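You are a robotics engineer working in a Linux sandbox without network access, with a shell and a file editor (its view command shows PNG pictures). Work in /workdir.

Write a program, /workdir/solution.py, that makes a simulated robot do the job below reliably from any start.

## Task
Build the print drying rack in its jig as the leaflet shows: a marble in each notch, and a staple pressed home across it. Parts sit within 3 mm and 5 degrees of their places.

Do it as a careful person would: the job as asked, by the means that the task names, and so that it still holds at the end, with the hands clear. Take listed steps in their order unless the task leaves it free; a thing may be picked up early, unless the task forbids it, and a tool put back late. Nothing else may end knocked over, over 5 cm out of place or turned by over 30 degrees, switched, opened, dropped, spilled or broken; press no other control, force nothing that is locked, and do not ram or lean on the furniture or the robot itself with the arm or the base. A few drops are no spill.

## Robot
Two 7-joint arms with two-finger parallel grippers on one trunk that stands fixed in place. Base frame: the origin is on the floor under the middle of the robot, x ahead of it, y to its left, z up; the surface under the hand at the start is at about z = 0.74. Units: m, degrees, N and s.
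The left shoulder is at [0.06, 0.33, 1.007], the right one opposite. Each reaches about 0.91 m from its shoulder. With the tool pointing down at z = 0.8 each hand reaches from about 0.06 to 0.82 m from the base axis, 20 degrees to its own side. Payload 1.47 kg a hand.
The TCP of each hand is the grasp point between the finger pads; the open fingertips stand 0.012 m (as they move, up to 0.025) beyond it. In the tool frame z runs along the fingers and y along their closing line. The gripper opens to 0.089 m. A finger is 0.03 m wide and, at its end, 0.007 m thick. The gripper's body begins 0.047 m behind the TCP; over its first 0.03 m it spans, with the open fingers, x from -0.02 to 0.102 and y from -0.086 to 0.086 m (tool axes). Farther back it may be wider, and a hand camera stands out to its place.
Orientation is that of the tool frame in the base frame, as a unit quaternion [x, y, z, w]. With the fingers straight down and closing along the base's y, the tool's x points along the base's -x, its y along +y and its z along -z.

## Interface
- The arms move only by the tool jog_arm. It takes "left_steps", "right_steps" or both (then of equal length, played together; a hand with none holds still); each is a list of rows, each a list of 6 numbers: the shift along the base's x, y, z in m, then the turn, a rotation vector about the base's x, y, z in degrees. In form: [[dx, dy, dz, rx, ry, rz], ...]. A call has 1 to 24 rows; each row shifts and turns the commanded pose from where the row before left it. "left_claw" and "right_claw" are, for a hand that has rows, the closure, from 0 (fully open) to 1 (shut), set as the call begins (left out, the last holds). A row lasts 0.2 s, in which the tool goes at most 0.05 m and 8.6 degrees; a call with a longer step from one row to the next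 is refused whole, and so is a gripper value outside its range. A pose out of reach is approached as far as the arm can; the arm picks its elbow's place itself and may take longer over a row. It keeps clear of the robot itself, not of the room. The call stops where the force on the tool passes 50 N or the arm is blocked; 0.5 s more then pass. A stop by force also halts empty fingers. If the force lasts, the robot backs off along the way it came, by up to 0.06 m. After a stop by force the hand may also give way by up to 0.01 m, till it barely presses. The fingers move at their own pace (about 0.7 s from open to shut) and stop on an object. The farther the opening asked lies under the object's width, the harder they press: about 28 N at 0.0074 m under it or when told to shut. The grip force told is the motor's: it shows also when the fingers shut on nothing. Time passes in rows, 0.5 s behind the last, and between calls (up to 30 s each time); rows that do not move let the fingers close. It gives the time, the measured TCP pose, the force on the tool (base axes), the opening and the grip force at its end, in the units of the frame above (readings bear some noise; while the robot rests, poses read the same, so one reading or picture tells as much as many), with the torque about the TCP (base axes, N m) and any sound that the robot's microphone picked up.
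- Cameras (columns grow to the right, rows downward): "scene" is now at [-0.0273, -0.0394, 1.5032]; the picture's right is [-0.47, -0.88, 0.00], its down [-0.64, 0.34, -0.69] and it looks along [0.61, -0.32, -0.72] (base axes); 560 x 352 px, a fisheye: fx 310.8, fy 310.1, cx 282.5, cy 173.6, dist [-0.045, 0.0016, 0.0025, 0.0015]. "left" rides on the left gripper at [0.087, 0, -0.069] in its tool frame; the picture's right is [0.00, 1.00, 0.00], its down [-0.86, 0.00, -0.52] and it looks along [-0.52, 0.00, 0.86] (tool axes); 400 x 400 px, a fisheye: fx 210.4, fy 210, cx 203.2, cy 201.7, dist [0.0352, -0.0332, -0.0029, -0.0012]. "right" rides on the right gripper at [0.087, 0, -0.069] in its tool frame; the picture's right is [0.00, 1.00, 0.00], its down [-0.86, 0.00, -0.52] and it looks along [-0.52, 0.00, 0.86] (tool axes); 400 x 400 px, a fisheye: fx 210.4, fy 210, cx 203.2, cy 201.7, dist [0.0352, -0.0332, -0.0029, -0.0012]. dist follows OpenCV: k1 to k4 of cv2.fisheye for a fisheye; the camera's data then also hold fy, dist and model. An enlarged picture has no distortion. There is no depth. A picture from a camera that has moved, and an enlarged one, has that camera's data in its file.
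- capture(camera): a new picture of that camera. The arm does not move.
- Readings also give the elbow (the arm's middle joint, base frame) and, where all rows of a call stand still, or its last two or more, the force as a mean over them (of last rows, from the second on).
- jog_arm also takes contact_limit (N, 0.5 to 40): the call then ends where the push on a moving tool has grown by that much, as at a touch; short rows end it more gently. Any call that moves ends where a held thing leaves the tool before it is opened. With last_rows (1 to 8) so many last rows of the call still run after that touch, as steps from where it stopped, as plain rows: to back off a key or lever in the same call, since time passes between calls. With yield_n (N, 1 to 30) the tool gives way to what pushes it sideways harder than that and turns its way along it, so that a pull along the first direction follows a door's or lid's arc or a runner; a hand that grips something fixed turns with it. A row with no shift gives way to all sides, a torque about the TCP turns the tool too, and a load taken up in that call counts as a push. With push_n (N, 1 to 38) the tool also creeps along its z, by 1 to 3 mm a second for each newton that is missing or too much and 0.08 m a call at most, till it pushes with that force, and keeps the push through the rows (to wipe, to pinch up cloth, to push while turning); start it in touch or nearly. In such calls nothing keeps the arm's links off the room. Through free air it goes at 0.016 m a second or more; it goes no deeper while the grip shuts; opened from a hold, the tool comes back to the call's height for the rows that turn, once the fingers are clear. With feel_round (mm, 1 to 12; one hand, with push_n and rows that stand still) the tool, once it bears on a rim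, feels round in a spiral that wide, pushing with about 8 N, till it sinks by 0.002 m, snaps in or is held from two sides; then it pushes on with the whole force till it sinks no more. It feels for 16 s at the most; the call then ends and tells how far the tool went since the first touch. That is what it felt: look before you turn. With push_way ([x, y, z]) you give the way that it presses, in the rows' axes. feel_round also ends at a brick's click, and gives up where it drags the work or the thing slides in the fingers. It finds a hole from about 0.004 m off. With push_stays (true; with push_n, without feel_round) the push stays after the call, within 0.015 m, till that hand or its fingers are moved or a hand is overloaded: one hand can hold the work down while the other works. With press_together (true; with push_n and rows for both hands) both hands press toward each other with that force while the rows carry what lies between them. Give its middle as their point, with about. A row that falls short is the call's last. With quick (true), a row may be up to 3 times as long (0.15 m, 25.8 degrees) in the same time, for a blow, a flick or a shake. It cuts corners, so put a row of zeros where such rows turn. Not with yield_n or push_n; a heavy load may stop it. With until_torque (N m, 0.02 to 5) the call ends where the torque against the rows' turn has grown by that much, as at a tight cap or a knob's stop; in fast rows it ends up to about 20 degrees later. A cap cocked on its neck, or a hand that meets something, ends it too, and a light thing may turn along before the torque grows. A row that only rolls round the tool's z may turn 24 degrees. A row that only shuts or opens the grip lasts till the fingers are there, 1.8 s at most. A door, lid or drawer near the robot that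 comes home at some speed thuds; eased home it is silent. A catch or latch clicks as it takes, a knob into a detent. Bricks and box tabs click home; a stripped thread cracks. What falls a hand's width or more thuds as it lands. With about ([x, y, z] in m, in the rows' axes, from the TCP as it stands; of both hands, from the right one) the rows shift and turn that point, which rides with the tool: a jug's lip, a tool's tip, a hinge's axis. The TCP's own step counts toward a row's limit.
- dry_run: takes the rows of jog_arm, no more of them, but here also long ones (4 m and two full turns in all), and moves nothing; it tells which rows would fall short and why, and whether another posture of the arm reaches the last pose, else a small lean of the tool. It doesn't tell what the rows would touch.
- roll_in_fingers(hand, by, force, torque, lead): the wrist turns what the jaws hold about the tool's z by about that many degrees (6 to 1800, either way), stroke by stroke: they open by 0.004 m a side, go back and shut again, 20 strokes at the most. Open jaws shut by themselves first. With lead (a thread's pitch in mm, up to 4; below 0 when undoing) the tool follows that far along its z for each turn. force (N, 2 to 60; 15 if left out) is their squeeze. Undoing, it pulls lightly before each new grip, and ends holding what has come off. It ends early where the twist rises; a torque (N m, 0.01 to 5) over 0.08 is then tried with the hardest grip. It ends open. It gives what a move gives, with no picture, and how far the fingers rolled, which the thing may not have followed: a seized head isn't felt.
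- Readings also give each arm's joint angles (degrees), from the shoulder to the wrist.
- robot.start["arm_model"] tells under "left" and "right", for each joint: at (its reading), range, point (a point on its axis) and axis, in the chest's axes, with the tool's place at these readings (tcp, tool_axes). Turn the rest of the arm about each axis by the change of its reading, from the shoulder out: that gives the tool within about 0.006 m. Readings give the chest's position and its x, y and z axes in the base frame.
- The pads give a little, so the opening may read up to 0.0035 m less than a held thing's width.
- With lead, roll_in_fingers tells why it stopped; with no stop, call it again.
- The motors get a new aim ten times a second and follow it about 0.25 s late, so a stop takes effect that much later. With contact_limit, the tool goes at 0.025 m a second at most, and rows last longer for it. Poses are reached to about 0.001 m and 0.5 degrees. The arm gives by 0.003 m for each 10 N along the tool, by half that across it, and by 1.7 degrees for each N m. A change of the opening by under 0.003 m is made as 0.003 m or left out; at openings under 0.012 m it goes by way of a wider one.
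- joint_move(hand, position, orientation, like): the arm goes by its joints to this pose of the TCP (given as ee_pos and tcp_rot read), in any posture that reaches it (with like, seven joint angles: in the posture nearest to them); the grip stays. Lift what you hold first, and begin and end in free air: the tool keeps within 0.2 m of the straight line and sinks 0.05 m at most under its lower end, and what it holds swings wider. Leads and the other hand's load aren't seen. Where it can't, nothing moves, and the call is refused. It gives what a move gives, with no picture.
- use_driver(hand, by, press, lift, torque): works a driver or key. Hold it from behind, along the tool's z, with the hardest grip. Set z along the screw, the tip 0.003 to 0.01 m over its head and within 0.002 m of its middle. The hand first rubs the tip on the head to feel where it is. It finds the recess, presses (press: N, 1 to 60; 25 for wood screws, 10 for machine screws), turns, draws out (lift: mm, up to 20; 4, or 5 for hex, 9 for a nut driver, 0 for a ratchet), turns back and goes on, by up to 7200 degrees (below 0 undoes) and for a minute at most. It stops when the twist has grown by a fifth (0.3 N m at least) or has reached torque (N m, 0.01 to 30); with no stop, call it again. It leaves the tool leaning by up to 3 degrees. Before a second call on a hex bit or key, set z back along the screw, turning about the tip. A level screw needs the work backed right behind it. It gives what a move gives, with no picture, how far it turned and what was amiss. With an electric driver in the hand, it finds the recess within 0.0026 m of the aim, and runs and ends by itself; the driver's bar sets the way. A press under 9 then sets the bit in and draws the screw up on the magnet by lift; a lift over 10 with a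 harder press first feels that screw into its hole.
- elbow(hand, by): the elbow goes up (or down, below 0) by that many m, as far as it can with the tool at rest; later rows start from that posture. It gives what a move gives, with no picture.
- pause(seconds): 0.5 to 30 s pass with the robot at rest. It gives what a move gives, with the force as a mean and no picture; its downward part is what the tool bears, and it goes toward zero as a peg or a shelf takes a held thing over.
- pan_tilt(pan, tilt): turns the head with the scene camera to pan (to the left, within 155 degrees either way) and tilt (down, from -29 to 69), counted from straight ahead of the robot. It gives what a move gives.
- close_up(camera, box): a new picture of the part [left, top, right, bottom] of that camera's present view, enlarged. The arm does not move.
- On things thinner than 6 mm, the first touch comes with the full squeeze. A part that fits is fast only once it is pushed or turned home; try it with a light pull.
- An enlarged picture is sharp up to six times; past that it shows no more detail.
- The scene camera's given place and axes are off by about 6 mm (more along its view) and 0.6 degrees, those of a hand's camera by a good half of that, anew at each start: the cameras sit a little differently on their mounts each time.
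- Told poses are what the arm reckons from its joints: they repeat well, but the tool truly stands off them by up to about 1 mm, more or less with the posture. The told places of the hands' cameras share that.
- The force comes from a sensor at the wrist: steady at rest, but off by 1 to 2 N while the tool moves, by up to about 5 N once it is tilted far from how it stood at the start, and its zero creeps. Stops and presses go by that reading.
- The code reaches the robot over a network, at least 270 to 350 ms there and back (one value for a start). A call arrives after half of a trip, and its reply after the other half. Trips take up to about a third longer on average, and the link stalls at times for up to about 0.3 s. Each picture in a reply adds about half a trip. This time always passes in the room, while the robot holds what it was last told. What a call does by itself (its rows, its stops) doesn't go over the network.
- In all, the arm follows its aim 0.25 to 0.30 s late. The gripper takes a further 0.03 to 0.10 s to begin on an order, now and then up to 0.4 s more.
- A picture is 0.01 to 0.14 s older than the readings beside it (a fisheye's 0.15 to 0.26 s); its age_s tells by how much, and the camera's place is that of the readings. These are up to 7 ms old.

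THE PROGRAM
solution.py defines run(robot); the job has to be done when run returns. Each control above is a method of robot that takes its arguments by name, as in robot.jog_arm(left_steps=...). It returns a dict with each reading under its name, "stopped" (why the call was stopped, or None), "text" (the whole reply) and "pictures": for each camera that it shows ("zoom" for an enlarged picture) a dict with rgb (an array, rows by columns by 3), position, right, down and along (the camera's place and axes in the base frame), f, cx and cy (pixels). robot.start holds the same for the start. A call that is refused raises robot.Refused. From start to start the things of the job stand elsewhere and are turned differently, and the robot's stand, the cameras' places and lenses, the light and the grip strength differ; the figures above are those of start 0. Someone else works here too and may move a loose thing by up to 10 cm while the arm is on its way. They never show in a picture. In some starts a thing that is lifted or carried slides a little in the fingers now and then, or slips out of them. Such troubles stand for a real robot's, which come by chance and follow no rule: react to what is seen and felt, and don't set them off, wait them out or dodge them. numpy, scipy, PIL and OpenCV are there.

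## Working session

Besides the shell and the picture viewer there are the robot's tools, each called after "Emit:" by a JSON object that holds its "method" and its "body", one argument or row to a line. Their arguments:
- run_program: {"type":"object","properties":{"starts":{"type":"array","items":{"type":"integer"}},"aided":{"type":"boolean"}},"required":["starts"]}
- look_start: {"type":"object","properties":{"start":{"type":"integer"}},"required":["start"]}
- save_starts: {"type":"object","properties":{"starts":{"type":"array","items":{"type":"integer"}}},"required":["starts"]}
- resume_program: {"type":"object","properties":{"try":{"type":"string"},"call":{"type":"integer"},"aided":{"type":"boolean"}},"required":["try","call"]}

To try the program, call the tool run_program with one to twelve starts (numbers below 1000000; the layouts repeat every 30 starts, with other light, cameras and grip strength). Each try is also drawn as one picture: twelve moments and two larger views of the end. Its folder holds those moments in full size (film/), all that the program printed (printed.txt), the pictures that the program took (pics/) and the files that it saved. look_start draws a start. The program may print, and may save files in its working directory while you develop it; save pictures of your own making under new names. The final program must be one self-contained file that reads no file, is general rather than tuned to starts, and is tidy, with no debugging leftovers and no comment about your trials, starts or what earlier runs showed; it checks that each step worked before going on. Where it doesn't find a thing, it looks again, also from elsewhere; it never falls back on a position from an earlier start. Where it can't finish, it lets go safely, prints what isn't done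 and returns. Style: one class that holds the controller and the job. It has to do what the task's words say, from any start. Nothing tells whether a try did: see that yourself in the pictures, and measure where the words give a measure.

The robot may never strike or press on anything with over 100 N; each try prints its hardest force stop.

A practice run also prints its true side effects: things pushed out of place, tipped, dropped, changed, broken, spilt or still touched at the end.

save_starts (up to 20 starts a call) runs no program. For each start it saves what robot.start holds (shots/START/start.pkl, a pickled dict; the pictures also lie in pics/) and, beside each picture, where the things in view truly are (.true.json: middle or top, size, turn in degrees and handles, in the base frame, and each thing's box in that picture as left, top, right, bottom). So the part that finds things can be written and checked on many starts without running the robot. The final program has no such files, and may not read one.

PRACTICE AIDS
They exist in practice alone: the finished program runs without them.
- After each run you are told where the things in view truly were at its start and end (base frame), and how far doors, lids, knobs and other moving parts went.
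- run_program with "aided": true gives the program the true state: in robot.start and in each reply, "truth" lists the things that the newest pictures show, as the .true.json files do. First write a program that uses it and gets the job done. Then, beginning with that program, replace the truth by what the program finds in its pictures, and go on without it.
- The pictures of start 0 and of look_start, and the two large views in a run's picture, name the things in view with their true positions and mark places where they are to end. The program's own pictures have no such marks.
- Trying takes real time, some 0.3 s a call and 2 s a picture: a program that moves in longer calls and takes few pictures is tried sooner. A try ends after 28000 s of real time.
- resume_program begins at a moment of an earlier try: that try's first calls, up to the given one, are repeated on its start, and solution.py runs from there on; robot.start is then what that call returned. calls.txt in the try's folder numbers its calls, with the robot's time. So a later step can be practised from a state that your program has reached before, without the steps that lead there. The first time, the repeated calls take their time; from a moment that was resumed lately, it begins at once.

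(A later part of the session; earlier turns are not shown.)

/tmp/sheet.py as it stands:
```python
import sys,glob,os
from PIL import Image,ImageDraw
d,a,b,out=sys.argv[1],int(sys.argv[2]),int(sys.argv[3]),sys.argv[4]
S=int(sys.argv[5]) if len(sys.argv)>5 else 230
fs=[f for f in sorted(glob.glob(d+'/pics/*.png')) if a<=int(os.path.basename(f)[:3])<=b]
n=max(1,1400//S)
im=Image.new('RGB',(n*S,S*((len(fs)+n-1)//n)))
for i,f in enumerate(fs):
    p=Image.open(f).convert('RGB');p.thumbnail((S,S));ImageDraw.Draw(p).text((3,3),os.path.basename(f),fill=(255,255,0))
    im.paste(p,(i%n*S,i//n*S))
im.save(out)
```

```bash
cd /workdir; ls runs/035_start235/pics/*.png | wc -l; ls runs/035_start235/pics | grep png | tail -60 | tr '\n' ' '; echo; tail -70 runs/035_start235/calls.txt | cut -c1-90 | tr '\n' ';'; python3 /tmp/sheet.py runs/035_start235 205 400 /tmp/s235.png 200
```

```text
117
174_zoom.png 183_zoom.png 184_zoom.png 188_zoom.png 194_zoom.png 197_zoom.png 205_zoom.png 213_zoom.png 215_zoom.png 218_zoom.png 227_zoom.png 230_right.png 231_zoom.png 232_zoom.png 233_zoom.png 234_zoom.png 235_zoom.png 236_zoom.png 237_zoom.png 238_zoom.png 239_zoom.png 240_zoom.png 241_zoom.png 242_zoom.png 243_zoom.png 244_zoom.png 245_zoom.png 249_zoom.png 251_zoom.png 261_zoom.png 264_right.png 265_zoom.png 266_zoom.png 267_zoom.png 268_zoom.png 269_zoom.png 270_zoom.png 271_zoom.png 272_zoom.png 273_zoom.png 274_zoom.png 275_zoom.png 276_zoom.png 277_zoom.png 278_zoom.png 279_zoom.png 283_zoom.png 285_zoom.png 302_zoom.png 305_zoom.png 308_zoom.png 309_zoom.png 314_zoom.png 315_zoom.png 319_zoom.png 320_zoom.png 325_zoom.png 326_zoom.png 330_zoom.png 331_zoom.png 
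221 521.6 s close_up;222 524.3 s joint_move;223 526.0 s jog_arm;224 526.3 s capture;225 526.8 s close_up;226 527.7 s close_up;227 528.5 s close_up;228 529.4 s close_up;229 530.2 s close_up;230 531.1 s close_up;231 531.9 s close_up;232 532.8 s close_up;233 533.7 s close_up;234 534.5 s close_up;235 535.4 s close_up;236 536.3 s close_up;237 537.1 s close_up;238 538.0 s close_up;239 538.8 s close_up;240 541.2 s jog_arm;241 543.4 s joint_move;242 543.8 s close_up;243 548.8 s joint_move;244 549.1 s close_up;245 554.5 s jog_arm;246 559.3 s joint_move;247 562.8 s jog_arm;248 565.5 s jog_arm;249 566.8 s jog_arm;250 568.2 s jog_arm;251 572.2 s jog_arm;252 574.4 s joint_move;253 578.9 s jog_arm;254 580.4 s jog_arm;255 582.6 s jog_arm;256 584.1 s jog_arm;257 585.5 s jog_arm;258 589.7 s joint_move;259 591.8 s joint_move;260 592.2 s close_up;261 597.9 s joint_move;262 600.2 s joint_move;263 600.6 s close_up;264 606.8 s joint_move;265 607.2 s close_up;266 607.8 s close_up;267 610.8 s jog_arm;268 612.2 s jog_arm;269 617.7 s joint_move;270 623.0 s joint_move;271 623.4 s close_up;272 623.9 s close_up;273 626.0 s jog_arm;274 631.5 s joint_move;275 636.8 s joint_move;276 637.1 s close_up;277 637.8 s close_up;278 639.9 s jog_arm;279 645.3 s joint_move;280 650.6 s joint_move;281 651.0 s close_up;282 651.6 s close_up;283 653.7 s jog_arm;284 659.1 s joint_move;285 664.5 s joint_move;286 664.8 s close_up;287 665.4 s close_up;288 667.7 s jog_arm;289 673.1 s joint_move;290 675.7 s jog_arm;
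```

View /tmp/s235.png

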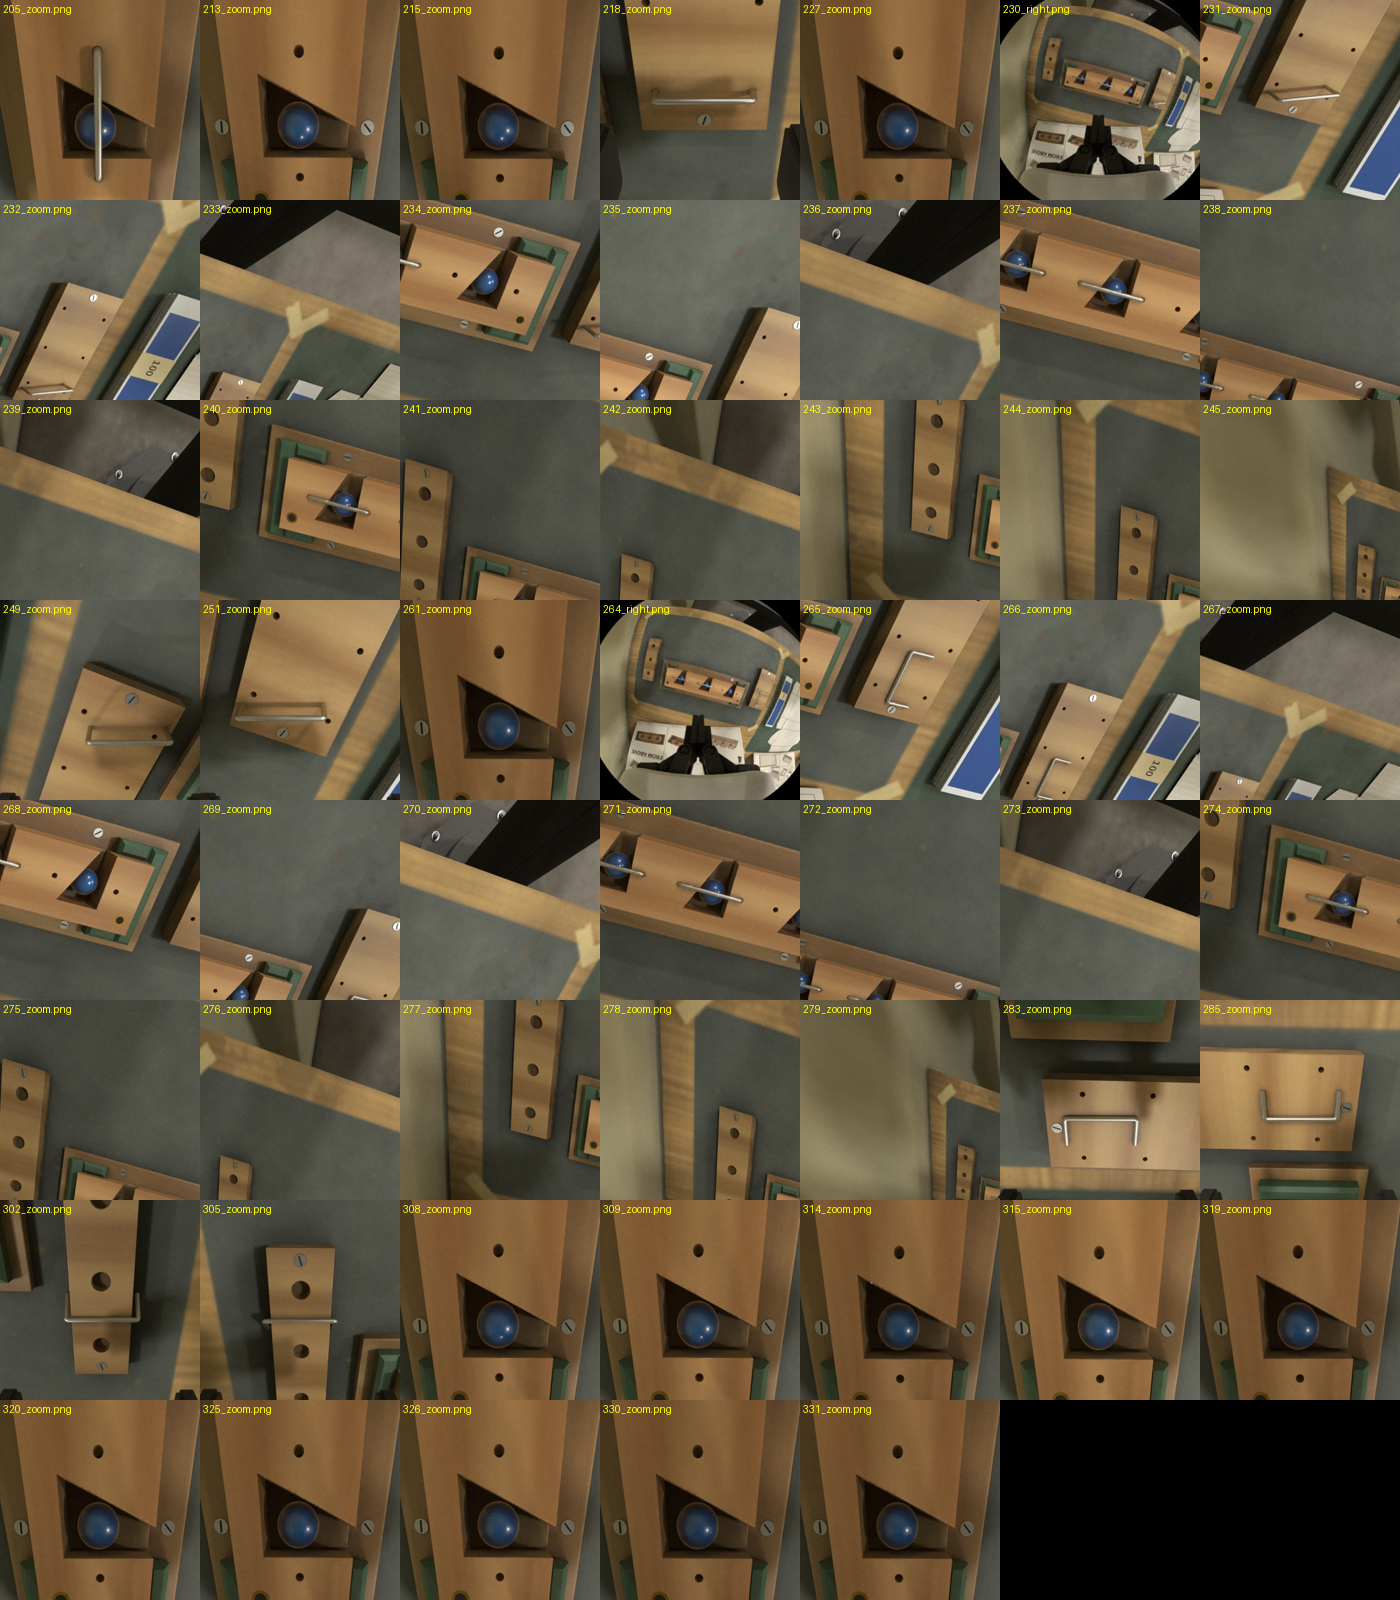

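```bash
cd /workdir/dev; cat p/3_control.py
```

```text
class RackBuilder:
    """Drives the right arm through the steps of the leaflet, checking each of them."""

    def __init__(self, robot):
        self.robot = robot
        self.reading = dict(robot.start)
        self.arm = arm_model(robot.start)
        self.lens = robot.start['pictures']['right']
        self.camera = inv(self.tool) @ told_pose(self.lens)
        self.mount_error = np.eye(4)
        self.aim = self.tool  # the pose last commanded
        self.jig = self.rail = self.leaflet = self.staple_block = self.dimple_block = None
        self.marbles = []
        self.stocked, self.fitted = [], []  # the poses of staples
        self.load = np.empty((0, 3))  # points on the held rail, in the tool frame
        self.snaps = 0

    # ------------------------------------------------------------ readings

    def send(self, control, **arguments):
        """Call a control, and keep its readings and the snaps that were heard."""
        reply = getattr(self.robot, control)(**arguments)
        self.reading.update(reply)
        if reply.get('stopped'):
            self.aim = self.tool
        self.snaps += any(line.startswith('heard') and 'snap' in line
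                          for line in reply['text'].splitlines())
        return reply

    @property
    def tool(self):
        pose = shift(*(1000 * np.array(self.reading['right_ee_pos'])))
        pose[:3, :3] = Rotation.from_quat(self.reading['right_tcp_rot']).as_matrix()
        return pose

    @property
    def width(self):
        return 1000 * self.reading['right_width']

    @property
    def force(self):
        return np.array(self.reading['right_wrist_force'])

    def holds(self, width):
        return -4.5 < self.width - width < 2.5

    # ------------------------------------------------------------ room to move

    def walls(self):
        """The tall solids."""
        return known([(self.jig, WALL, 0), (self.leaflet, LEAFLET, 0)])

    def fixtures(self):
        """The low solids that stay where they are."""
        fences = [(self.jig @ turn(z=yaw), fence, 0) for fence in FENCES for yaw in (0, 180)]
        return known([(self.jig, PLATE, 0), *fences, (self.staple_block, STAPLE_BLOCK, 0),
                      (self.dimple_block, DIMPLE_BLOCK, 0)])

    def supports(self):
        """The solids that a small thing may lie on."""
        pieces = known([(self.rail, piece, 0) for piece in RAIL_PIECES])
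        return [(self.jig, TABLE_TOP, 0), *self.fixtures(), *pieces]

    def staples(self):
        """The staples that stand in their block or in the rail."""
        return [(staple, ((-24, 0, -9), (24, 0, 0)), 1.5) for staple in self.stocked + self.fitted]

    def obstacles(self):
        solids = self.walls() + self.fixtures() + self.staples() + known([(self.rail, RAIL, 0)])
        return solids + [(shift(*marble), np.zeros((2, 3)), MARBLE_RADIUS) for marble in self.marbles]

    def posture(self, pose):
        return inverse_kinematics(self.arm, pose, self.walls())

    def way_is_clear(self, goal):
        """Whether the hand, its load and the arm stay clear on the way to these joint angles."""
        start, solids = np.array(self.reading['right_joint angles']), self.obstacles()
        body, gaps = np.vstack([hand_points(round(self.width)), self.load]), []
        for joints in np.linspace(start, goal, 8 + int(np.abs(goal - start).max() / 5)):
            tool, points, axes = forward_kinematics(self.arm, joints)
            placed = apply(tool, body)
            gaps.append(min(distance(placed, solids).min(), placed[:, 2].min() - TABLE - 15,
                            arm_gaps(points, axes, solids).min()))
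        return gaps[-1] > 3 and min(gaps) >= min(14, gaps[0] - 2, gaps[-1] - 2)

    # ------------------------------------------------------------ motion

    def jog(self, rows, **options):
        """Play rows of shifts and turns; tells whether they ran to their end."""
        for row in rows:
            self.aim = moved_to(turn(*row[3:]) @ self.aim, origin(self.aim) + row[:3])
        steps = np.array(rows, float) / (1000, 1000, 1000, 1, 1, 1)
        return not self.send('jog_arm', right_steps=steps.tolist(), **options)['stopped']

    def set_fingers(self, width):
        if abs(width - self.width) > 1:
            self.jog(np.zeros((2, 6)), right_claw=float(np.clip(1 - width / 89, 0, 1)))

    def slide(self, goal, speed=60.0, touch=None):
        """Go straight to a pose nearby; with touch, stop at a push of that many newtons."""
        way = np.r_[origin(goal) - origin(self.aim), rotation_between(self.aim, goal)]
        count = int(np.clip(np.ceil(max(norm(way[:3]) / (0.2 * speed), norm(way[3:]) / 4)), 1, 23))
        options = {} if touch is None else {'contact_limit': touch}
        return self.jog([way / count] * count + [np.zeros(6)], **options)

    def approach(self, grasp, thing):
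        """Bring the open fingers round a thing."""
        self.slide(grasp, 25, touch=4)
        arrived = norm(origin(self.tool) - origin(grasp)) < 3
        require(arrived, f'the fingers met something beside {thing}')

    def rise(self, height, speed=60.0):
        return self.slide(shift(z=height) @ self.tool, speed)

    def swing(self, pose):
        """Go to a pose by the joints, if the way is clear."""
        joints = self.posture(pose)
        if joints is None or not self.way_is_clear(joints):
            return False
        try:
            reply = self.send('joint_move', hand='right', position=(origin(pose) / 1000).tolist(),
                              orientation=Rotation.from_matrix(pose[:3, :3]).as_quat().tolist(),
                              like=joints.tolist())
        except self.robot.Refused:
            return False
        require(not reply['stopped'], 'the arm was stopped on its way')
        self.aim = pose
        return True

    def travel(self, goal):
        """Go to a pose in free air, if need be by way of the open space in front of the jig."""
        if np.allclose(goal, self.aim, atol=0.001) or self.swing(goal):
            return
        height = max(TRAVEL_HEIGHT, min(self.tool[2, 3], goal[2, 3]))
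        if self.tool[2, 3] < height - 2:
            require(self.slide(raised_to(self.tool, height)), 'the arm was stopped on its way up')
        hub = apply(self.jig, (-30, -80, height - TABLE))
        route = [moved_to(self.tool, hub), moved_to(goal, hub), raised_to(goal, height), goal]
        while route:
            reached = next((i for i in reversed(range(len(route))) if self.swing(route[i])), None)
            require(reached is not None, 'the arm has no clear way')
            route = route[reached + 1:]

    def best_pose(self, choices, widths, solids, least=1.0):
        """The best of the (cost, pose) choices that is in reach and leaves the hand room, or None."""
        body = np.vstack([hand_points(width) for width in widths])
        share = np.where(body[:, 2] < -20, 0.5, 1.0)
        best, lowest = None, np.inf
        for cost, pose in sorted(choices, key=lambda choice: choice[0]):
            if cost >= lowest:
                break
            if distance(apply(pose, body[::13]), solids).min() < least:
                continue
            room = min(10, (distance(apply(pose, body), solids) * share).min())
            if room >= least and cost + 40 / room - 4 < lowest:
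                if all(self.posture(pose @ shift(z=-back)) is not None for back in (0, HOVER)):
                    best, lowest = pose, cost + 40 / room - 4
        return best

    def let_go(self):
        """Set down whatever the hand holds, and draw the hand back."""
        if self.reading['right_grip_force'] > 5 and self.width > 1.5:
            self.slide(shift(z=TABLE - self.tool[2, 3]) @ self.tool, 25, touch=4)
            self.set_fingers(self.width + 8)
        self.load = np.empty((0, 3))
        if self.tool[2, 3] < TRAVEL_HEIGHT - 10:
            self.slide(self.tool @ shift(z=self.tool[2, 3] - TRAVEL_HEIGHT))

    # ------------------------------------------------------------ looking

    def view_of(self, picture):
        return dict(picture, pose=told_pose(picture) @ self.mount_error)

    def look(self, camera='right'):
        """A wide picture."""
        return self.view_of(self.robot.capture(camera=camera)['pictures'][camera])

    def look_at(self, points, margin):
        """An enlarged picture from the hand that shows the points with a margin round them."""
        wide = dict(self.lens, pose=self.tool @ self.camera @ self.mount_error)
        around = np.reshape(points, (-1, 1, 3)) + margin * np.vstack([np.eye(3), -np.eye(3)])
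        pixels = project(wide, around.reshape(-1, 3))
        size = np.array(wide['rgb'].shape[1::-1])
        half = np.clip(np.ptp(pixels, axis=0).max(), size.min() / 6, size.min() * 0.7) / 2
        middle = np.clip((pixels.min(axis=0) + pixels.max(axis=0)) / 2, half, size - half)
        box = np.r_[middle - half, middle + half].round().astype(int).tolist()
        return self.view_of(self.robot.close_up(camera='right', box=box)['pictures']['zoom'])
```

```bash
cd /workdir/dev; grep -n "    def " p/4_job.py | tr '\n' ';' | sed 's/    def //g' | cut -c1-2500; echo; sed -n '/def take_staple/,$p' p/4_job.py | head -330
```

```text
1:first_views(self):;8:overviews(self):;17:see_marble(self, point, reach):;23:survey(self):;38:see_notch(self, notch):;49:park_left_hand(self):;54:find_jig(self):;69:find_surroundings(self):;81:measure_station(self):;105:around(self, marble):;110:freest(self, marbles):;113:marble_grasp(self, marble):;125:way_out(self, points, radius, solids):;133:stroke(self, tops, way, headings, solids):;149:roll_marble(self, marble, way, headings):;153:take_marble(self, marble):;176:release_marble(self, point, heading):;190:place_marble(self, notch):;208:see_rail(self, guess, slack):;216:rail_grasp(self):;226:take_rail(self):;244:lower_rail(self, held, seat):;258:set_aside(self, marble):;265:seat_rail(self):;282:see_staple(self, guess, tilt=0, tilt_slack=160):;301:find_stray_staple(self):;316:upright_grasp(self, staple, solids):;323:any_grasp(self, staple, solids):;344:drag_staple(self, staple):;352:lift_fallen_staple(self, staple, grasp, width):;365:lay_down_staple(self, held, rest, side, solids):;381:hang_staple(self, held, solids):;398:retrieve_staple(self):;408:take_staple(self):;429:aim_staple(self, holes, held):;446:insert_staple(self, holes, held):;467:press_staple(self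, holes):;489:fit_staple(self, notch):;508:inspect(self):;517:persist(self, step, *arguments):;531:build(self):;

    def take_staple(self):
        """Draw the next staple out of its block, and tell its pose in the tool frame."""
        staple = self.stocked[0]
        grasp = self.upright_grasp(staple, self.walls() + [(self.jig, TABLE_TOP, 0)])
        require(grasp is not None, 'the fingers cannot get at a staple')
        held = inv(grasp) @ staple
        self.set_fingers(60)
        self.travel(grasp @ shift(z=-40))
        view = self.look_at(apply(staple, [(-33, 0, 0), (33, 0, 0)]), 12)
        seen = fit_outline([view], STAPLE_TOP_OUTLINE, staple, (5, 5, 0, 0, 0, 0))[0]
        merit = fit_outline([view], BAR_OUTLINE, seen, (0, 1, 0, 0, 0, 2))[1]
        self.stocked.pop(0)
        require(merit > 0.55, 'a staple is no longer where it was')
        grasp = seen @ inv(held)
        self.approach(grasp, 'a staple')
        self.set_fingers(35)
        self.slide(shift(z=20) @ grasp, 20)
        self.slide(shift(z=45) @ grasp)
        require(self.holds(STAPLE_WIDTH), 'a staple did not stay in the fingers')
        return held

    def aim_staple(self, holes, held):
        """Hold the staple square above its holes; tells them and its pose in the hand as seen."""
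        corners = apply(holes, [(x, 0, z) for x in (-27, 27) for z in (0, LEG_LENGTH + 20)])
        for _ in range(4):
            view = self.look_at(corners, 8)
            fits = [fit_outline([view], STAPLE_OUTLINE, self.tool @ held, slack, 90)
                    for slack in ((2, 4, 3, 0.5, 0.5, 24), (2, 7, 6, 20, 3, 24))]
            staple, merit = fits[int(fits[1][1] > 1.08 * fits[0][1])]
            held = inv(self.tool) @ staple
            require(merit > 0.55 and held[2, 2] < -0.85 and self.holds(STAPLE_WIDTH),
                    'a staple does not sit right in the fingers')
            seen = fit_outline([view], NOTCH_RIM, holes, (3, 3, 0, 0, 0, 0))[0]
            if norm(rotation_between(staple, seen)) < 4:
                break
            self.slide(seen @ shift(z=LEG_LENGTH + 20) @ inv(held))
        return seen, held

    def insert_staple(self, holes, held):
        """Put the held staple's legs into their holes, trying close by if they meet wood."""
        above = shift(z=LEG_LENGTH + 20) @ inv(held)
        choices = [(0, holes @ above), (1, holes @ turn(z=180) @ above)]
        hover = self.best_pose(choices, (STAPLE_WIDTH,), self.walls(), 6)
        require(hover is not None, 'the hand cannot get over a notch')
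        self.travel(hover)
        holes = hover @ inv(above)
        for x, y in ((0, 0), (0, 0), (0, 1), (0, -1), (1, 0), (-1, 0), (0, 2), (0, -2)):
            seen, held = self.aim_staple(holes, held)
            entry = seen @ shift(x, y, LEG_LENGTH) @ inv(held)
            self.slide(shift(z=5) @ entry, 25, touch=3)
            self.slide(shift(z=2) @ entry, 8, touch=3)
            self.slide(shift(z=-10) @ entry, 8, touch=4)
            if self.tool[2, 3] < entry[2, 3] - 7:
                self.set_fingers(60)
                self.rise(30)
                return
            self.slide(shift(z=20) @ entry, 25)
        raise RuntimeError('a staple does not go into its holes')

    def press_staple(self, holes):
        """Press on the bar with the closed fingers, harder step by step, until it snaps home.

        Tells False, without pressing, if the staple stands on the rail and not in its holes.
        """
        pose = holes @ shift(z=3 + fingertip(0)) @ pointing_down(0)
        self.set_fingers(0)
        self.slide(shift(z=24) @ pose)
        snaps, free, pushed = self.snaps, self.force, np.zeros(3)
        self.slide(shift(z=-2) @ pose, 8, touch=3)
        if self.tool[2, 3] > pose[2, 3] + 13:
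            self.rise(20)
            return False
        while self.snaps == snaps and (self.force - free)[2] < FULL_PRESS and pushed[2] > -50:
            step = np.r_[0.3 * (self.force - free)[:2], -2]
            pushed += step
            self.jog([np.r_[step, 0, 0, 0], np.zeros(6)])
        bottomed = (self.force - free)[2] >= FULL_PRESS and self.tool[2, 3] < pose[2, 3] + 1
        self.jog([np.r_[-pushed / 6, 0, 0, 0]] * 6 + [(0, 0, 4, 0, 0, 0)] * 7)
        require(self.snaps > snaps or bottomed, 'a staple did not go home')
        return True

    def fit_staple(self, notch):
        """Tells whether a staple is pressed home across a notch; if not, works toward that."""
        view, holes = self.see_notch(notch)
        if shows_bar(view, holes) and self.press_staple(holes):
            self.fitted.append(holes @ shift(z=WIRE_WIDTH / 2))
            return True
        if len(self.stocked + self.fitted) < len(NOTCHES):
            self.retrieve_staple()
        elif self.place_marble(notch):
            held = self.take_staple()
            try:
                self.insert_staple(self.rail @ shift(notch, HOLE_LINE), held)
            except RuntimeError:
                self.travel(moved_to(self.tool, apply(self.jig, OPEN_GROUND)))
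                raise
        return False

    # ------------------------------------------------------------ the job

    def inspect(self):
        """See that each notch has its marble in place and its staple across."""
        for notch in reversed(NOTCHES):
            view, holes = self.see_notch(notch)
            way = way_to_place(view, holes)
            require(way is not None and norm(way) < 3, 'a marble is not in its place')
            require(shows_bar(view, holes), 'a staple is not in its place')
        return True

    def persist(self, step, *arguments):
        """Repeat a step until it tells that its aim is met, starting it anew after a setback."""
        setbacks = 0
        for _ in range(ATTEMPTS):
            try:
                if step(*arguments):
                    return
            except RuntimeError:
                setbacks += 1
                if setbacks == SETBACKS:
                    raise
                self.let_go()
        raise RuntimeError('a step took too many attempts')

    def build(self):
        """Do the steps in their order, and end with the hand clear."""
        sides = dict(zip(NOTCHES, ('right', 'middle', 'left')))
        steps = [('clearing the left hand', self.park_left_hand), ('finding the jig', self.find_jig),
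                 ('measuring the station', self.measure_station),
                 ('the rail in the jig', self.seat_rail)]
        steps += [(f'the {side} marble', self.place_marble, notch) for notch, side in sides.items()]
        steps += [(f'the {side} staple', self.fit_staple, notch) for notch, side in sides.items()]
        steps += [('the last check', self.inspect)]
        try:
            while steps:
                self.persist(*steps[0][1:])
                steps.pop(0)
        except (RuntimeError, self.robot.Refused) as trouble:
            print(f'Stopped, as {trouble}. Not done: {", ".join(step[0] for step in steps)}.')
            self.let_go()
        self.rise(80)


def run(robot):
    RackBuilder(robot).build()
```

```bash
cd /workdir/dev; cat p/1_geometry.py
```

```text
"""Build the print drying rack: the rail into its jig, three marbles, three staples.

Lengths are in millimetres and angles in degrees; poses are 4 x 4 matrices. The frames of
the jig and of the rail have x along the rail, y away from the notches' mouths and z up.
The jig's origin lies on the table, the rail's in the middle of its top.
"""
from functools import lru_cache
from itertools import islice, product

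import cv2
import numpy as np
from numpy.linalg import inv, norm
from scipy.optimize import least_squares
from scipy.spatial.transform import Rotation

# The station, in the jig's frame. A box is its lowest and its highest corner.
TABLE = 740.0
TABLE_TOP = ((-900, -900, -30), (900, 900, 0))
PLATE_TOP = 9.0
PLATE = ((-145, -48, 0), (145, 48, PLATE_TOP))
FENCES = (((96.5, 28.5, 0), (120.5, 40.5, 21)), ((96.5, -40.5, 0), (120.5, -28.5, 21)),
          ((120.5, -40.5, 0), (134.5, 40.5, 21)))
SCREWS = np.array([(x, y, PLATE_TOP) for x in (-80, 80) for y in (-39.3, 39.3)])
WALL = ((293, -900, -900), (900, 900, 900))
STAPLE_BLOCK = ((-33, -70, 0), (33, 70, 18))
DIMPLE_BLOCK = ((-20, -70, 0), (20, 70, 14))
BLOCK_PLACES = (-45, 0, 45)
OPEN_GROUND = (0, -120, 90)
LEAFLET = ((-212, -2, -30), (212, 60, 305))
LEAFLET_LEAN = 28

# The parts.
RAIL_WIDTH, RAIL_HEIGHT = 56.0, 26.0
RAIL = ((-120, -28, -RAIL_HEIGHT), (120, 28, 0))
RAIL_PIECES = (((-120, -28, -RAIL_HEIGHT), (120, 28, -22)), ((-120, 14, -22), (120, 28, 0)),
               *(((left, -28, -22), (right, 28, 0))
                 for left, right in ((-120, -91), (-64, -15), (12, 61), (88, 120))))
NOTCHES = (76, 0, -76)
NOTCH_OUTLINE = np.array([(-15, -28), (-2.3, -28), (16.8, 14), (-15, 14)])
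HOLE_LINE = -3.0
MARBLE_RADIUS = 10.0
MARBLE_PLACE = (-3.0, 1.0, -12.0)  # from midway between the holes of its notch
STAPLE_WIDTH, LEG_LENGTH, WIRE_WIDTH = 51.0, 19.5, 3.0
STOCK_HEIGHT = 25.5  # of the bar of a staple that stands in its block
HANG_ANGLE = 42  # of the legs of a staple that hangs across the dimple block

# The arm.
TRAVEL_HEIGHT = TABLE + 95
ELBOW_SWIVEL = 22
NEUTRAL_JOINTS = (-90, -30, 80, 120, 30, 60, 0)
JOINT_MARGIN = 6
HOVER = 60.0
FULL_PRESS = 40.0  # newtons
LEFT_HAND_REST = (380, 270, 1060)
# Where the hand's camera sees the whole station: a place in the jig's frame, heading and lean.
OVERVIEWS = (((10, 10, 250), 285, 10), ((10, -20, 230), 285, 3), ((10, -50, 210), 285, -5),
             ((40, -40, 210), 0, 10), ((-40, -40, 210), 180, 10), ((0, -60, 210), 90, 10),
             ((0, -130, 190), 270, 10))
ALL_HEADINGS = range(0, 360, 30)

# Searching and trying.
CROWD = 60  # poses that a search for an outline keeps
ATTEMPTS, SETBACKS = 20, 7  # allowed for each step


def require(condition, trouble):
    if not condition:
        raise RuntimeError(trouble)


# ---------------------------------------------------------------- geometry

def shift(x=0.0, y=0.0, z=0.0):
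    pose = np.eye(4)
    pose[:3, 3] = x, y, z
    return pose


def turn(x=0.0, y=0.0, z=0.0):
    """The pose that turns by a rotation vector."""
    pose = np.eye(4)
    pose[:3, :3] = cv2.Rodrigues(np.radians([x, y, z]))[0]
    return pose


def apply(pose, points):
    return np.asarray(points, float) @ pose[:3, :3].T + pose[:3, 3]


def origin(pose):
    return pose[:3, 3].copy()


def moved_to(pose, point):
    return shift(*(point - origin(pose))) @ pose


def raised_to(pose, height):
    return shift(z=max(0.0, height - pose[2, 3])) @ pose


def rotation_between(first, second):
    """The rotation vector, in base axes, that turns the first pose into the second."""
    return Rotation.from_matrix(second[:3, :3] @ first[:3, :3].T).as_rotvec(degrees=True)


def unit(vector):
    return vector / norm(vector, axis=-1, keepdims=True)


def pointing_down(heading, lean=0.0):
    """The tool with its camera toward heading, and its fingers swung that way by lean."""
    return turn(z=heading) @ turn(x=180) @ turn(y=lean)


def distance(points, solids):
    """Each point's distance from the nearest solid: a pose, a box and a rounding radius."""
    nearest = np.full(np.shape(points)[:-1], np.inf)
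    for pose, (low, high), rounding in solids:
        local = apply(inv(pose), points)
        beyond = np.maximum(low - local, local - high)
        gap = norm(np.maximum(beyond, 0), axis=-1) + np.minimum(beyond.max(axis=-1), 0)
        nearest = np.minimum(nearest, gap - rounding)
    return nearest


def known(solids):
    return [solid for solid in solids if solid[0] is not None]


def box_points(box, step):
    """Points spread over the faces of a box."""
    low, high = np.array(box, float)
    axes = [np.linspace(a, b, int(np.ceil((b - a) / step)) + 1) for a, b in zip(low, high)]
    points = np.array(list(product(*axes)))
    return points[((points == low) | (points == high)).any(axis=1)]


# ---------------------------------------------------------------- hand and arm

def fingertip(width):
    """How far the fingertips stand beyond the TCP; they swing on links 55 mm long."""
    return np.sqrt(55.0 ** 2 - (width / 2 - 8.9) ** 2) - 30.0


STAPLE_IN_HAND = shift(z=fingertip(STAPLE_WIDTH) - 7) @ inv(pointing_down(270))


@lru_cache(maxsize=None)
def hand_points(width):
    """The outside of the gripper at an opening, in the tool frame."""
    pad, tip = width / 2, fingertip(width)
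    half = np.vstack([box_points(box, step) for box, step in (
        (((-15, pad, tip - 12), (15, pad + 7, tip)), 4),
        (((-15, pad, tip - 40), (15, pad + 7, tip - 17)), 8),
        (((-9, pad + 7, tip - 40), (9, pad + 15, tip - 11)), 8),
        (((-15, pad, tip - 55), (15, pad + 22, tip - 38)), 15),
        (((-15, pad, tip - 75), (15, pad + 38, tip - 52)), 20),
        (((-20, 0, -80), (20, 58 + 0.7 * pad, -47)), 25),
        (((-40, 0, -160), (40, 52, -80)), 40),
        (((-60, 0, -125), (-40, 20, -83)), 25),
        (((62, 0, -110), (108, 24, -47)), 25),
        (((-50, 0, -200), (50, 50, -150)), 50))])
    return np.vstack([half, half * (1, -1, 1)])


def arm_model(start):
    """The right arm's joints as the robot describes them."""
    told = start['arm_model']['right']
    tool = shift(*(1000 * np.array(told['tcp'])))
    tool[:3, :3] = np.transpose(told['tool_axes'])
    chest = shift(*(1000 * np.array(start['chest position'])))
    chest[:3, :3] = np.transpose(start['chest axes'])
    return {'chest': chest, 'tool': tool, 'point': 1000 * np.array(told['point']),
            'axis': unit(np.array(told['axis'])), 'at': np.array(told['at']),
            'range': np.array(told['range'])}


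def forward_kinematics(model, joints):
    """The tool's pose, and a point on each joint's axis with that axis."""
    chain, points, axes = model['chest'], [], []
    for point, axis, angle in zip(model['point'], model['axis'], joints - model['at']):
        points.append(apply(chain, point))
        axes.append(chain[:3, :3] @ axis)
        link = turn(*(axis * angle))
        link[:3, 3] = point - link[:3, :3] @ point
        chain = chain @ link
    return chain @ model['tool'], points, axes


def arm_gaps(points, axes, solids):
    """How far the housings of the elbow and the wrist stay from the solids."""
    centres = [points[3] - 80 * axes[3], points[4] - 55 * axes[5], points[4],
               points[6] - 95 * axes[6]]
    return distance(centres, solids) - (60, 50, 50, 48)


def elbow_swivel(points):
    """How far the elbow leans to the left of the line from the shoulder to the wrist."""
    reach = unit(points[4] - points[0])
    left = unit(np.array([-reach[1], reach[0], 0]))
    elbow = points[3] - points[0]
    return np.degrees(np.arctan2(elbow @ left, elbow @ np.cross(reach, left)))


def inverse_kinematics(model, pose, solids):
    """Joint angles for a pose that keep the arm off the solids, or None."""
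    def misfit(joints, limited):
        tool, points, axes = forward_kinematics(model, joints)
        return np.r_[3 * (origin(tool) - origin(pose)), 400 * (tool - pose)[:3, :3].ravel(),
                     2 * (joints - np.clip(joints, low, high))[:limited],
                     0.05 * (elbow_swivel(points) - ELBOW_SWIVEL),
                     0.2 * np.minimum(arm_gaps(points, axes, solids) - 25, 0)]

    low, high = model['range'].T + [[JOINT_MARGIN], [-JOINT_MARGIN]]
    joints = np.array(NEUTRAL_JOINTS, float)
    joints[6] = -rotation_between(forward_kinematics(model, joints)[0], pose)[2]
    joints = least_squares(misfit, joints, args=(6,), method='lm', ftol=1e-3, max_nfev=300).x
    joints[6] = (joints[6] + 180) % 360 - 180
    fit = least_squares(misfit, joints, args=(7,), method='lm', ftol=1e-3, max_nfev=300)
    _, points, axes = forward_kinematics(model, fit.x)
    reached = np.abs(fit.fun[:19]).max() < 2 and -5 < elbow_swivel(points) < 55
    return fit.x if reached and arm_gaps(points, axes, solids).min() > 8 else None
```

```bash
cd /workdir/dev; sed -n '1,48p;282,407p' p/4_job.py; cat rec.py; cat mk.sh; sed -n 1,40p lab.py; ls
```

```text
    def first_views(self):
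        """Pictures from the hand and from the head, with the hand at one place after another."""
        yield self.look(), self.look('scene')
        for y in (-300, -200, -100):
            self.slide(shift(450, y, TABLE + 310) @ pointing_down(180))
            yield self.look(), self.look('scene')

    def overviews(self):
        """Wide pictures of the whole station, each from another place."""
        for place, heading, lean in OVERVIEWS:
            pose = self.jig @ shift(*place) @ pointing_down(heading, lean)
            if self.posture(pose) is not None:
                self.travel(pose)
                self.set_fingers(0)
                yield self.look()

    def see_marble(self, point, reach):
        """The centre of a marble that lies within reach of a point, or None."""
        view = self.look_at(point, reach + MARBLE_RADIUS + 5)
        marble = find_marble(view, point, reach)
        return None if marble is None else resting_place(view, marble, self.supports())

    def survey(self):
        """Find the rail and the marbles, from more places as long as one of them is missing."""
        plane, rail, self.marbles = self.jig @ shift(20, -20, 20), None, []
        for view in self.overviews():
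            self.rail = rail = find_rail(view, self.jig) if rail is None else rail
            for spot in blue_spots(view, plane, (290, 280)):
                counted = any(norm(seen_on(view, marble, plane) - spot) < 12 for marble in self.marbles)
                printed = on_leaflet(view, spot, self.leaflet)
                if not (counted or printed or len(self.marbles) == len(NOTCHES)):
                    marble = self.see_marble(spot, 10)
                    self.marbles += [] if marble is None else [marble]
            if rail is not None and len(self.marbles) == len(NOTCHES):
                return
        require(rail is not None, 'the rail was not found')

    def see_notch(self, notch):
        """A picture from straight above a notch, and the frame midway between its holes."""
        holes = self.rail @ shift(notch, HOLE_LINE)
        self.travel(holes @ shift(-83, 0, 58) @ pointing_down(0))
        view = self.look_at(origin(holes), 34)
        holes, merit = fit_outline([view], NOTCH_RIM, holes, (4, 4, 0, 0, 0, 0))
        require(merit > 0.4, 'the notch is not where it should be')
        return view, holes

    # ------------------------------------------------------------ the station

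    def see_staple(self, guess, tilt=0, tilt_slack=160):
        """The pose of a loose staple whose bar is near a guess, seen from both sides, or None."""
        views = []
        self.set_fingers(70)
        for side in (90, 270):
            choices = [(abs(yaw) / 20, guess @ pointing_down(side + yaw) @ shift(-20, 0, -80))
                       for yaw in range(-80, 81, 20)]
            pose = self.best_pose(choices, (70,), self.obstacles(), 8)
            if pose is None:
                return None
            self.travel(pose)
            views.append(self.look_at(origin(guess), 60))
        wires = [wires_in(view, origin(guess), self.stocked + self.fitted) for view in views]
        bar, shine = fit_outline(wires, BAR_OUTLINE, guess, (25, 25, 38, 0, 35, 20), 24)
        slack = (12, 2.5, 2.5, tilt_slack, 3, 3)
        staple, merit = fit_outline(views, WIRE_OUTLINE, bar @ turn(x=tilt), slack, 24)
        is_another = distance(origin(staple), self.staples()) < 2
        return staple if shine > 0.2 and merit > 0.75 and not is_another else None

    def find_stray_staple(self):
        """Search the mat piece by piece for a staple that fell, and tell its pose."""
        pieces = [self.jig @ shift(x, y, 20) for x in range(-200, 201, 100) for y in (15, -85, -185)]
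        for _ in self.overviews():
            bars = []
            for piece in pieces:
                view = self.look_at(origin(piece), 80)
                wires = wires_in(view, origin(piece), self.stocked + self.fitted)
                bars.append(fit_outline([wires], BAR_OUTLINE, piece, (50, 50, 0, 0, 0, 120), 9))
            for bar, merit in sorted(bars, key=lambda fit: -fit[1])[:3]:
                staple = self.see_staple(bar) if merit > 0.4 else None
                if staple is not None:
                    return staple
        raise RuntimeError('a staple is lost')

    def upright_grasp(self, staple, solids):
        """A grasp of a staple's ends with its legs pointing along the fingers, or None."""
        choices = [(abs(tilt) + 2 * abs(y) + 5 * z + yaw / 180,
                    staple @ turn(z=yaw) @ turn(x=tilt) @ shift(0, y, z) @ inv(STAPLE_IN_HAND))
                   for yaw, tilt, y, z in product((0, 180), (0, -12, 12), (0, -6, 6), (0, 3))]
        return self.best_pose(choices, (51, 60), solids)

    def any_grasp(self, staple, solids):
        """A grasp of a fallen staple by its ends or across its bar, or None, and the width held."""
        x, y, z = staple[:3, 0]
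        slope = np.degrees(np.arcsin(z)) if abs(z) > 0.07 else 0
        along = turn(z=np.degrees(np.arctan2(y, x))) @ turn(y=-slope)
        legs = [(staple, ((side, 0, -LEG_LENGTH), (side, 0, 0)), 0) for side in (-24, 24)]
        by_ends = STAPLE_WIDTH, (90, 270), [(0, 0, -8), (0, 0, -2), (0, 0, -16)]
        across_bar = WIRE_WIDTH, (0, 180), [(0, 0, 0), (-16, 0, 0), (16, 0, 0)]
        for width, headings, points in (by_ends, across_bar):
            choices = []
            for (rank, point), heading, lean, off_centre in product(
                    enumerate(apply(staple, points)), headings, range(-40, 41, 10), range(-12, 13, 4)):
                hand = moved_to(along, point) @ pointing_down(heading, lean)
                hard_to_hang = staple[:3, 2] @ hand[:3, :3] @ (-1, 1, 0)
                cost = 2 * rank + abs(lean) / 3 + abs(off_centre) / 2 + 5 * hard_to_hang
                choices.append((cost, hand @ shift(off_centre, 0, -1 - fingertip(width))))
            grasp = self.best_pose(choices, (width + 2, width + 6), solids + legs, 0.6)
            if grasp is not None:
                break
        return grasp, width

    def drag_staple(self, staple):
        """Draw a staple that lies too hemmed in toward open ground."""
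        wire = apply(staple, edges(WIRE_CORNERS, step=8)[:, :3])
        low, high = wire[:, 2].min(), wire[:, 2].max()
        beside = [solid for solid in self.obstacles() if apply(solid[0], solid[1][1])[2] > low + 3]
        way = 2 * self.way_out(wire, WIRE_WIDTH / 2, beside)
        self.stroke(wire[wire[:, 2] > high - 3] + (0, 0, WIRE_WIDTH / 2), way, ALL_HEADINGS, beside)

    def lift_fallen_staple(self, staple, grasp, width):
        """Feel for the ground beside a staple and pick it up; tells its pose in the tool frame."""
        self.set_fingers(width + 6)
        self.travel(grasp @ shift(z=-HOVER))
        self.approach(grasp @ shift(z=-1), 'a fallen staple')
        self.slide(grasp @ shift(z=5), 5, touch=3)
        self.slide(self.tool @ shift(z=1.5))
        held = inv(self.tool) @ staple
        self.set_fingers(width - 13)
        self.slide(grasp @ shift(z=-HOVER), 25)
        require(self.holds(width), 'a fallen staple did not stay in the fingers')
        return held

    def lay_down_staple(self, held, rest, side, solids):
        """Open the fingers with the bar just over a rest and the legs toward one side, if they can."""
        choices = []
        for lift, tilt, yaw in product((1, 4, 7, 12), range(15, 136, 10), (0, 180)):
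            pose = rest @ shift(z=lift) @ turn(x=side * tilt) @ turn(z=yaw) @ inv(held)
            if lift + 14 > LEG_LENGTH * np.cos(np.radians(tilt)):
                choices.append((lift + 40 * pose[2, 2], pose))
        opening = round(self.width) + 8
        goal = self.best_pose(choices, (opening,), solids)
        if goal is not None:
            self.travel(shift(z=50) @ goal)
            self.slide(goal, 15, touch=2)
            self.set_fingers(opening)
            self.rise(50)
        return goal is not None

    def hang_staple(self, held, solids):
        """Lay a staple across the dimple block, so that its legs swing down beside it.

        If the hand holds it the wrong way round for that, it is laid on open ground instead.
        """
        rest = self.dimple_block @ shift(0, -25, 16)
        for side in (1, -1):
            in_reach = self.upright_grasp(rest @ turn(x=side * HANG_ANGLE), solids) is not None
            if in_reach and self.lay_down_staple(held, rest, side, solids):
                staple = self.see_staple(rest, side * (HANG_ANGLE + 30), 30)
                hangs = staple is not None and staple[2, 2] > 0.55
                require(hangs, 'a staple does not hang on the dimple block')
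                self.stocked.insert(0, staple)
                return
        ground = self.jig @ shift(*OPEN_GROUND[:2], 16)
        require(self.lay_down_staple(held, ground, 1, solids), 'there is no room to lay a staple down')

    def retrieve_staple(self):
        """Work toward a fallen staple hanging where it can be taken like the others."""
        staple = self.find_stray_staple()
        solids = self.walls() + self.supports() + self.staples()
        grasp, width = self.any_grasp(staple, solids)
        if grasp is None:
            self.drag_staple(staple)
        else:
            self.hang_staple(self.lift_fallen_staple(staple, grasp, width), solids)



# ======== practice harness (not part of the program) ========
import pickle, sys, traceback
np.set_printoptions(precision=1, suppress=True, linewidth=200)
class Rec:
    def __init__(s, robot):
        s.r = robot; s.start = dict(robot.start)
        if 'dist' not in s.start.get('pictures', {}).get('right', {}) or 'right_ee_pos' not in s.start:
            s.start.update(robot.jog_arm(right_steps=[[0] * 6])); s.start['pictures'] = robot.capture(camera='right')['pictures']
        pass; s.Refused = robot.Refused; s.log = []; s.calls = []
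        s.state = {k: v for k, v in s.start.items() if k not in ('pictures', 'text', 'truth')}
        s.truth = robot.start.get('truth'); s.n = 0; s.b = None
    def things(s, w):
        T = s.truth or []
        T = T if isinstance(T, list) else T['things']
        return [(np.array(t['centre']) * 1e3, t['yaw'], t['tilt']) for t in T if w in t['name']]
    def __getattr__(s, name):
        f = getattr(s.r, name)
        def call(**k):
            who = '>'.join(x.name for x in traceback.extract_stack() if x.name in dir(RackBuilder) + dir(type(s.b)) and x.name not in ('send', 'jog', 'build', 'persist'))
            try: r = f(**k)
            except s.r.Refused as e:
                print('REFUSED', who, e); raise
            s.n += 1
            s.state.update({k: v for k, v in r.items() if k not in ('pictures', 'text', 'truth')})
            if r.get('truth') is not None: s.truth = r['truth']
            extra = [l for l in r['text'].split('\n') if l.startswith('heard')]
            s.calls.append(dict(n=s.n, name=name, who=who, args=k, state=dict(s.state), truth=r.get('truth')))
            if r.get('pictures'):
                p = r['pictures'].get('zoom') or r['pictures'][k['camera']]
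                s.log.append(dict(name=who, n=s.n, cam=k['camera'], pic=p, state=dict(s.state), truth=r.get('truth'),
                                  vars={a: np.copy(getattr(s.b, a)) for a in ('mount_error', 'jig', 'rail', 'leaflet', 'staple_block', 'dimple_block', 'marbles', 'camera')}))
                print(f'#{s.n} pic{len(s.log) - 1}', who)
            else:
                print(f'#{s.n} t{r["t"]}', who, np.array(r['right_ee_pos']) * 1e3, 'F', np.array(r['right_wrist_force']), 'w', round(r['right_width'] * 1e3, 1), r['right_grip_force'],
                      ('STOP ' + r['stopped'][:110]) if r['stopped'] else '', *extra)
            return r
        return call
_fit, _req = fit_outline, require
def fit_outline(views, outline, guess, slack, crowd=1):
    p, m = _fit(views, outline, guess, slack, crowd); d = inv(guess) @ p
    who = [x.name for x in traceback.extract_stack() if x.name[0] != '<'][-2]
    print('  FIT', who, len(outline), round(float(m), 2), origin(d), rotation_between(np.eye(4), d), 'at', origin(p))
    if REC.log: REC.log[-1].setdefault('fits', []).append((who, outline, p, m))
    return p, m
def require(c, t):
    if not c: print('SETBACK', t)
    _req(c, t)
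def run(robot):
    global REC
    REC = r = Rec(robot); out = sys.stdout; sys.stdout = open('log.txt', 'w')
    try:
        r.b = globals().get('Aided', RackBuilder)(r); r.b.build()
    except Exception:
        print(traceback.format_exc())
    finally:
        sys.stdout.close(); sys.stdout = out
        L = open('log.txt').read().split('\n'); print(r.n, r.state['t'], *[l[8:] for l in L if l.startswith(('SETBACK', 'Stopped')) or 'Error' in l][-12:], sep=';')
        pickle.dump(r.log, open('out.pkl', 'wb')); pickle.dump(r.calls, open('calls.pkl', 'wb'))
cd /workdir; cat dev/p/1_*.py dev/p/2_*.py dev/p/2b_*.py dev/p/3_*.py dev/p/4_*.py "$@" > solution.py; python -c "import solution"
import glob,time,pickle,sys,os
for f in sorted(glob.glob('/workdir/dev/p/*.py')): 
    if not os.path.basename(f).startswith(('1','2')): continue
    exec(compile(open(f).read(),f,'exec'))
from show import load,bright,rundir
from mont import mont
np.set_printoptions(precision=2,suppress=True,linewidth=200)
RUNS=['8/0','8/7']+['9/%d'%i for i in (31,35,36,38,41,42,43,49)]
def tool_of(e):
    p=shift(*(1000*np.array(e['state']['right_ee_pos']))); p[:3,:3]=Rotation.from_quat(e['state']['right_tcp_rot']).as_matrix(); return p
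def view_of(e,M=None): return dict(e['pic'],pose=told_pose(e['pic'])@(e['vars']['mount_error'] if M is None else M))
def things(e,w): return [(np.array(t['centre'])*1e3,t['yaw'],t['tilt']) for t in (e['truth'] or []) if w in t['name']]
def six(p): return np.r_[origin(p),rotation_between(np.eye(4),p)]
def draw(v,items,label='',k=2):
    im=cv2.resize(bright(v['rgb']),None,fx=k,fy=k,interpolation=cv2.INTER_CUBIC)
    for o,p in items:
        for q in outline_pixels(v,o,p[None])[0][0]:
            if np.abs(q).max()<2000: cv2.circle(im,tuple((((q+.5)*k-.5)*16).round().astype(int).tolist()),20,(0,0,255),-1,cv2.LINE_AA,4)
    cv2.putText(im,label,(3,14*k),0,.45*k,(0,255,255),k); return im
def out(ims,cols=4,size=450):
    mont(ims,'/workdir/dev/c.png',cols,size,gain=False)
CAL.pkl
J.pkl
arm.py
b.png
ba.py
ba2.py
base.py
base2.py
c.png
cover.py
cover.txt
dl.sh
e1.py
e10.py
e2.py
e3.py
e4.py
e5.py
e6.py
e7.py
e8.py
e9.py
ed.py
fits.py
jigs.py
kin.py
lab.py
m0.png
m12.png
m18.png
m24.png
m4.npy
m6.png
mk.sh
mkdrop.py
mont.py
p
p_v1
p_v2
plan.py
pr.sh
rec.py
show.py
slips.py
solution_033.py
st.py
stub.py
sum.sh
t1.py
t10.py
t11.py
t12.py
t13.py
t14.py
t15.py
t16.py
t17.py
t18.py
t19.py
t2.py
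t20.py
t21.py
t22.py
t23.py
t24.py
t25.py
t26.py
t27.py
t28.py
t29.py
t3.py
t30.py
t31.py
t32.py
t33.py
t34.py
t35.py
t4.py
t5.py
t6.py
t7.py
t8.py
t9.py
truth.py
v.py
vars.py
vs.py
```

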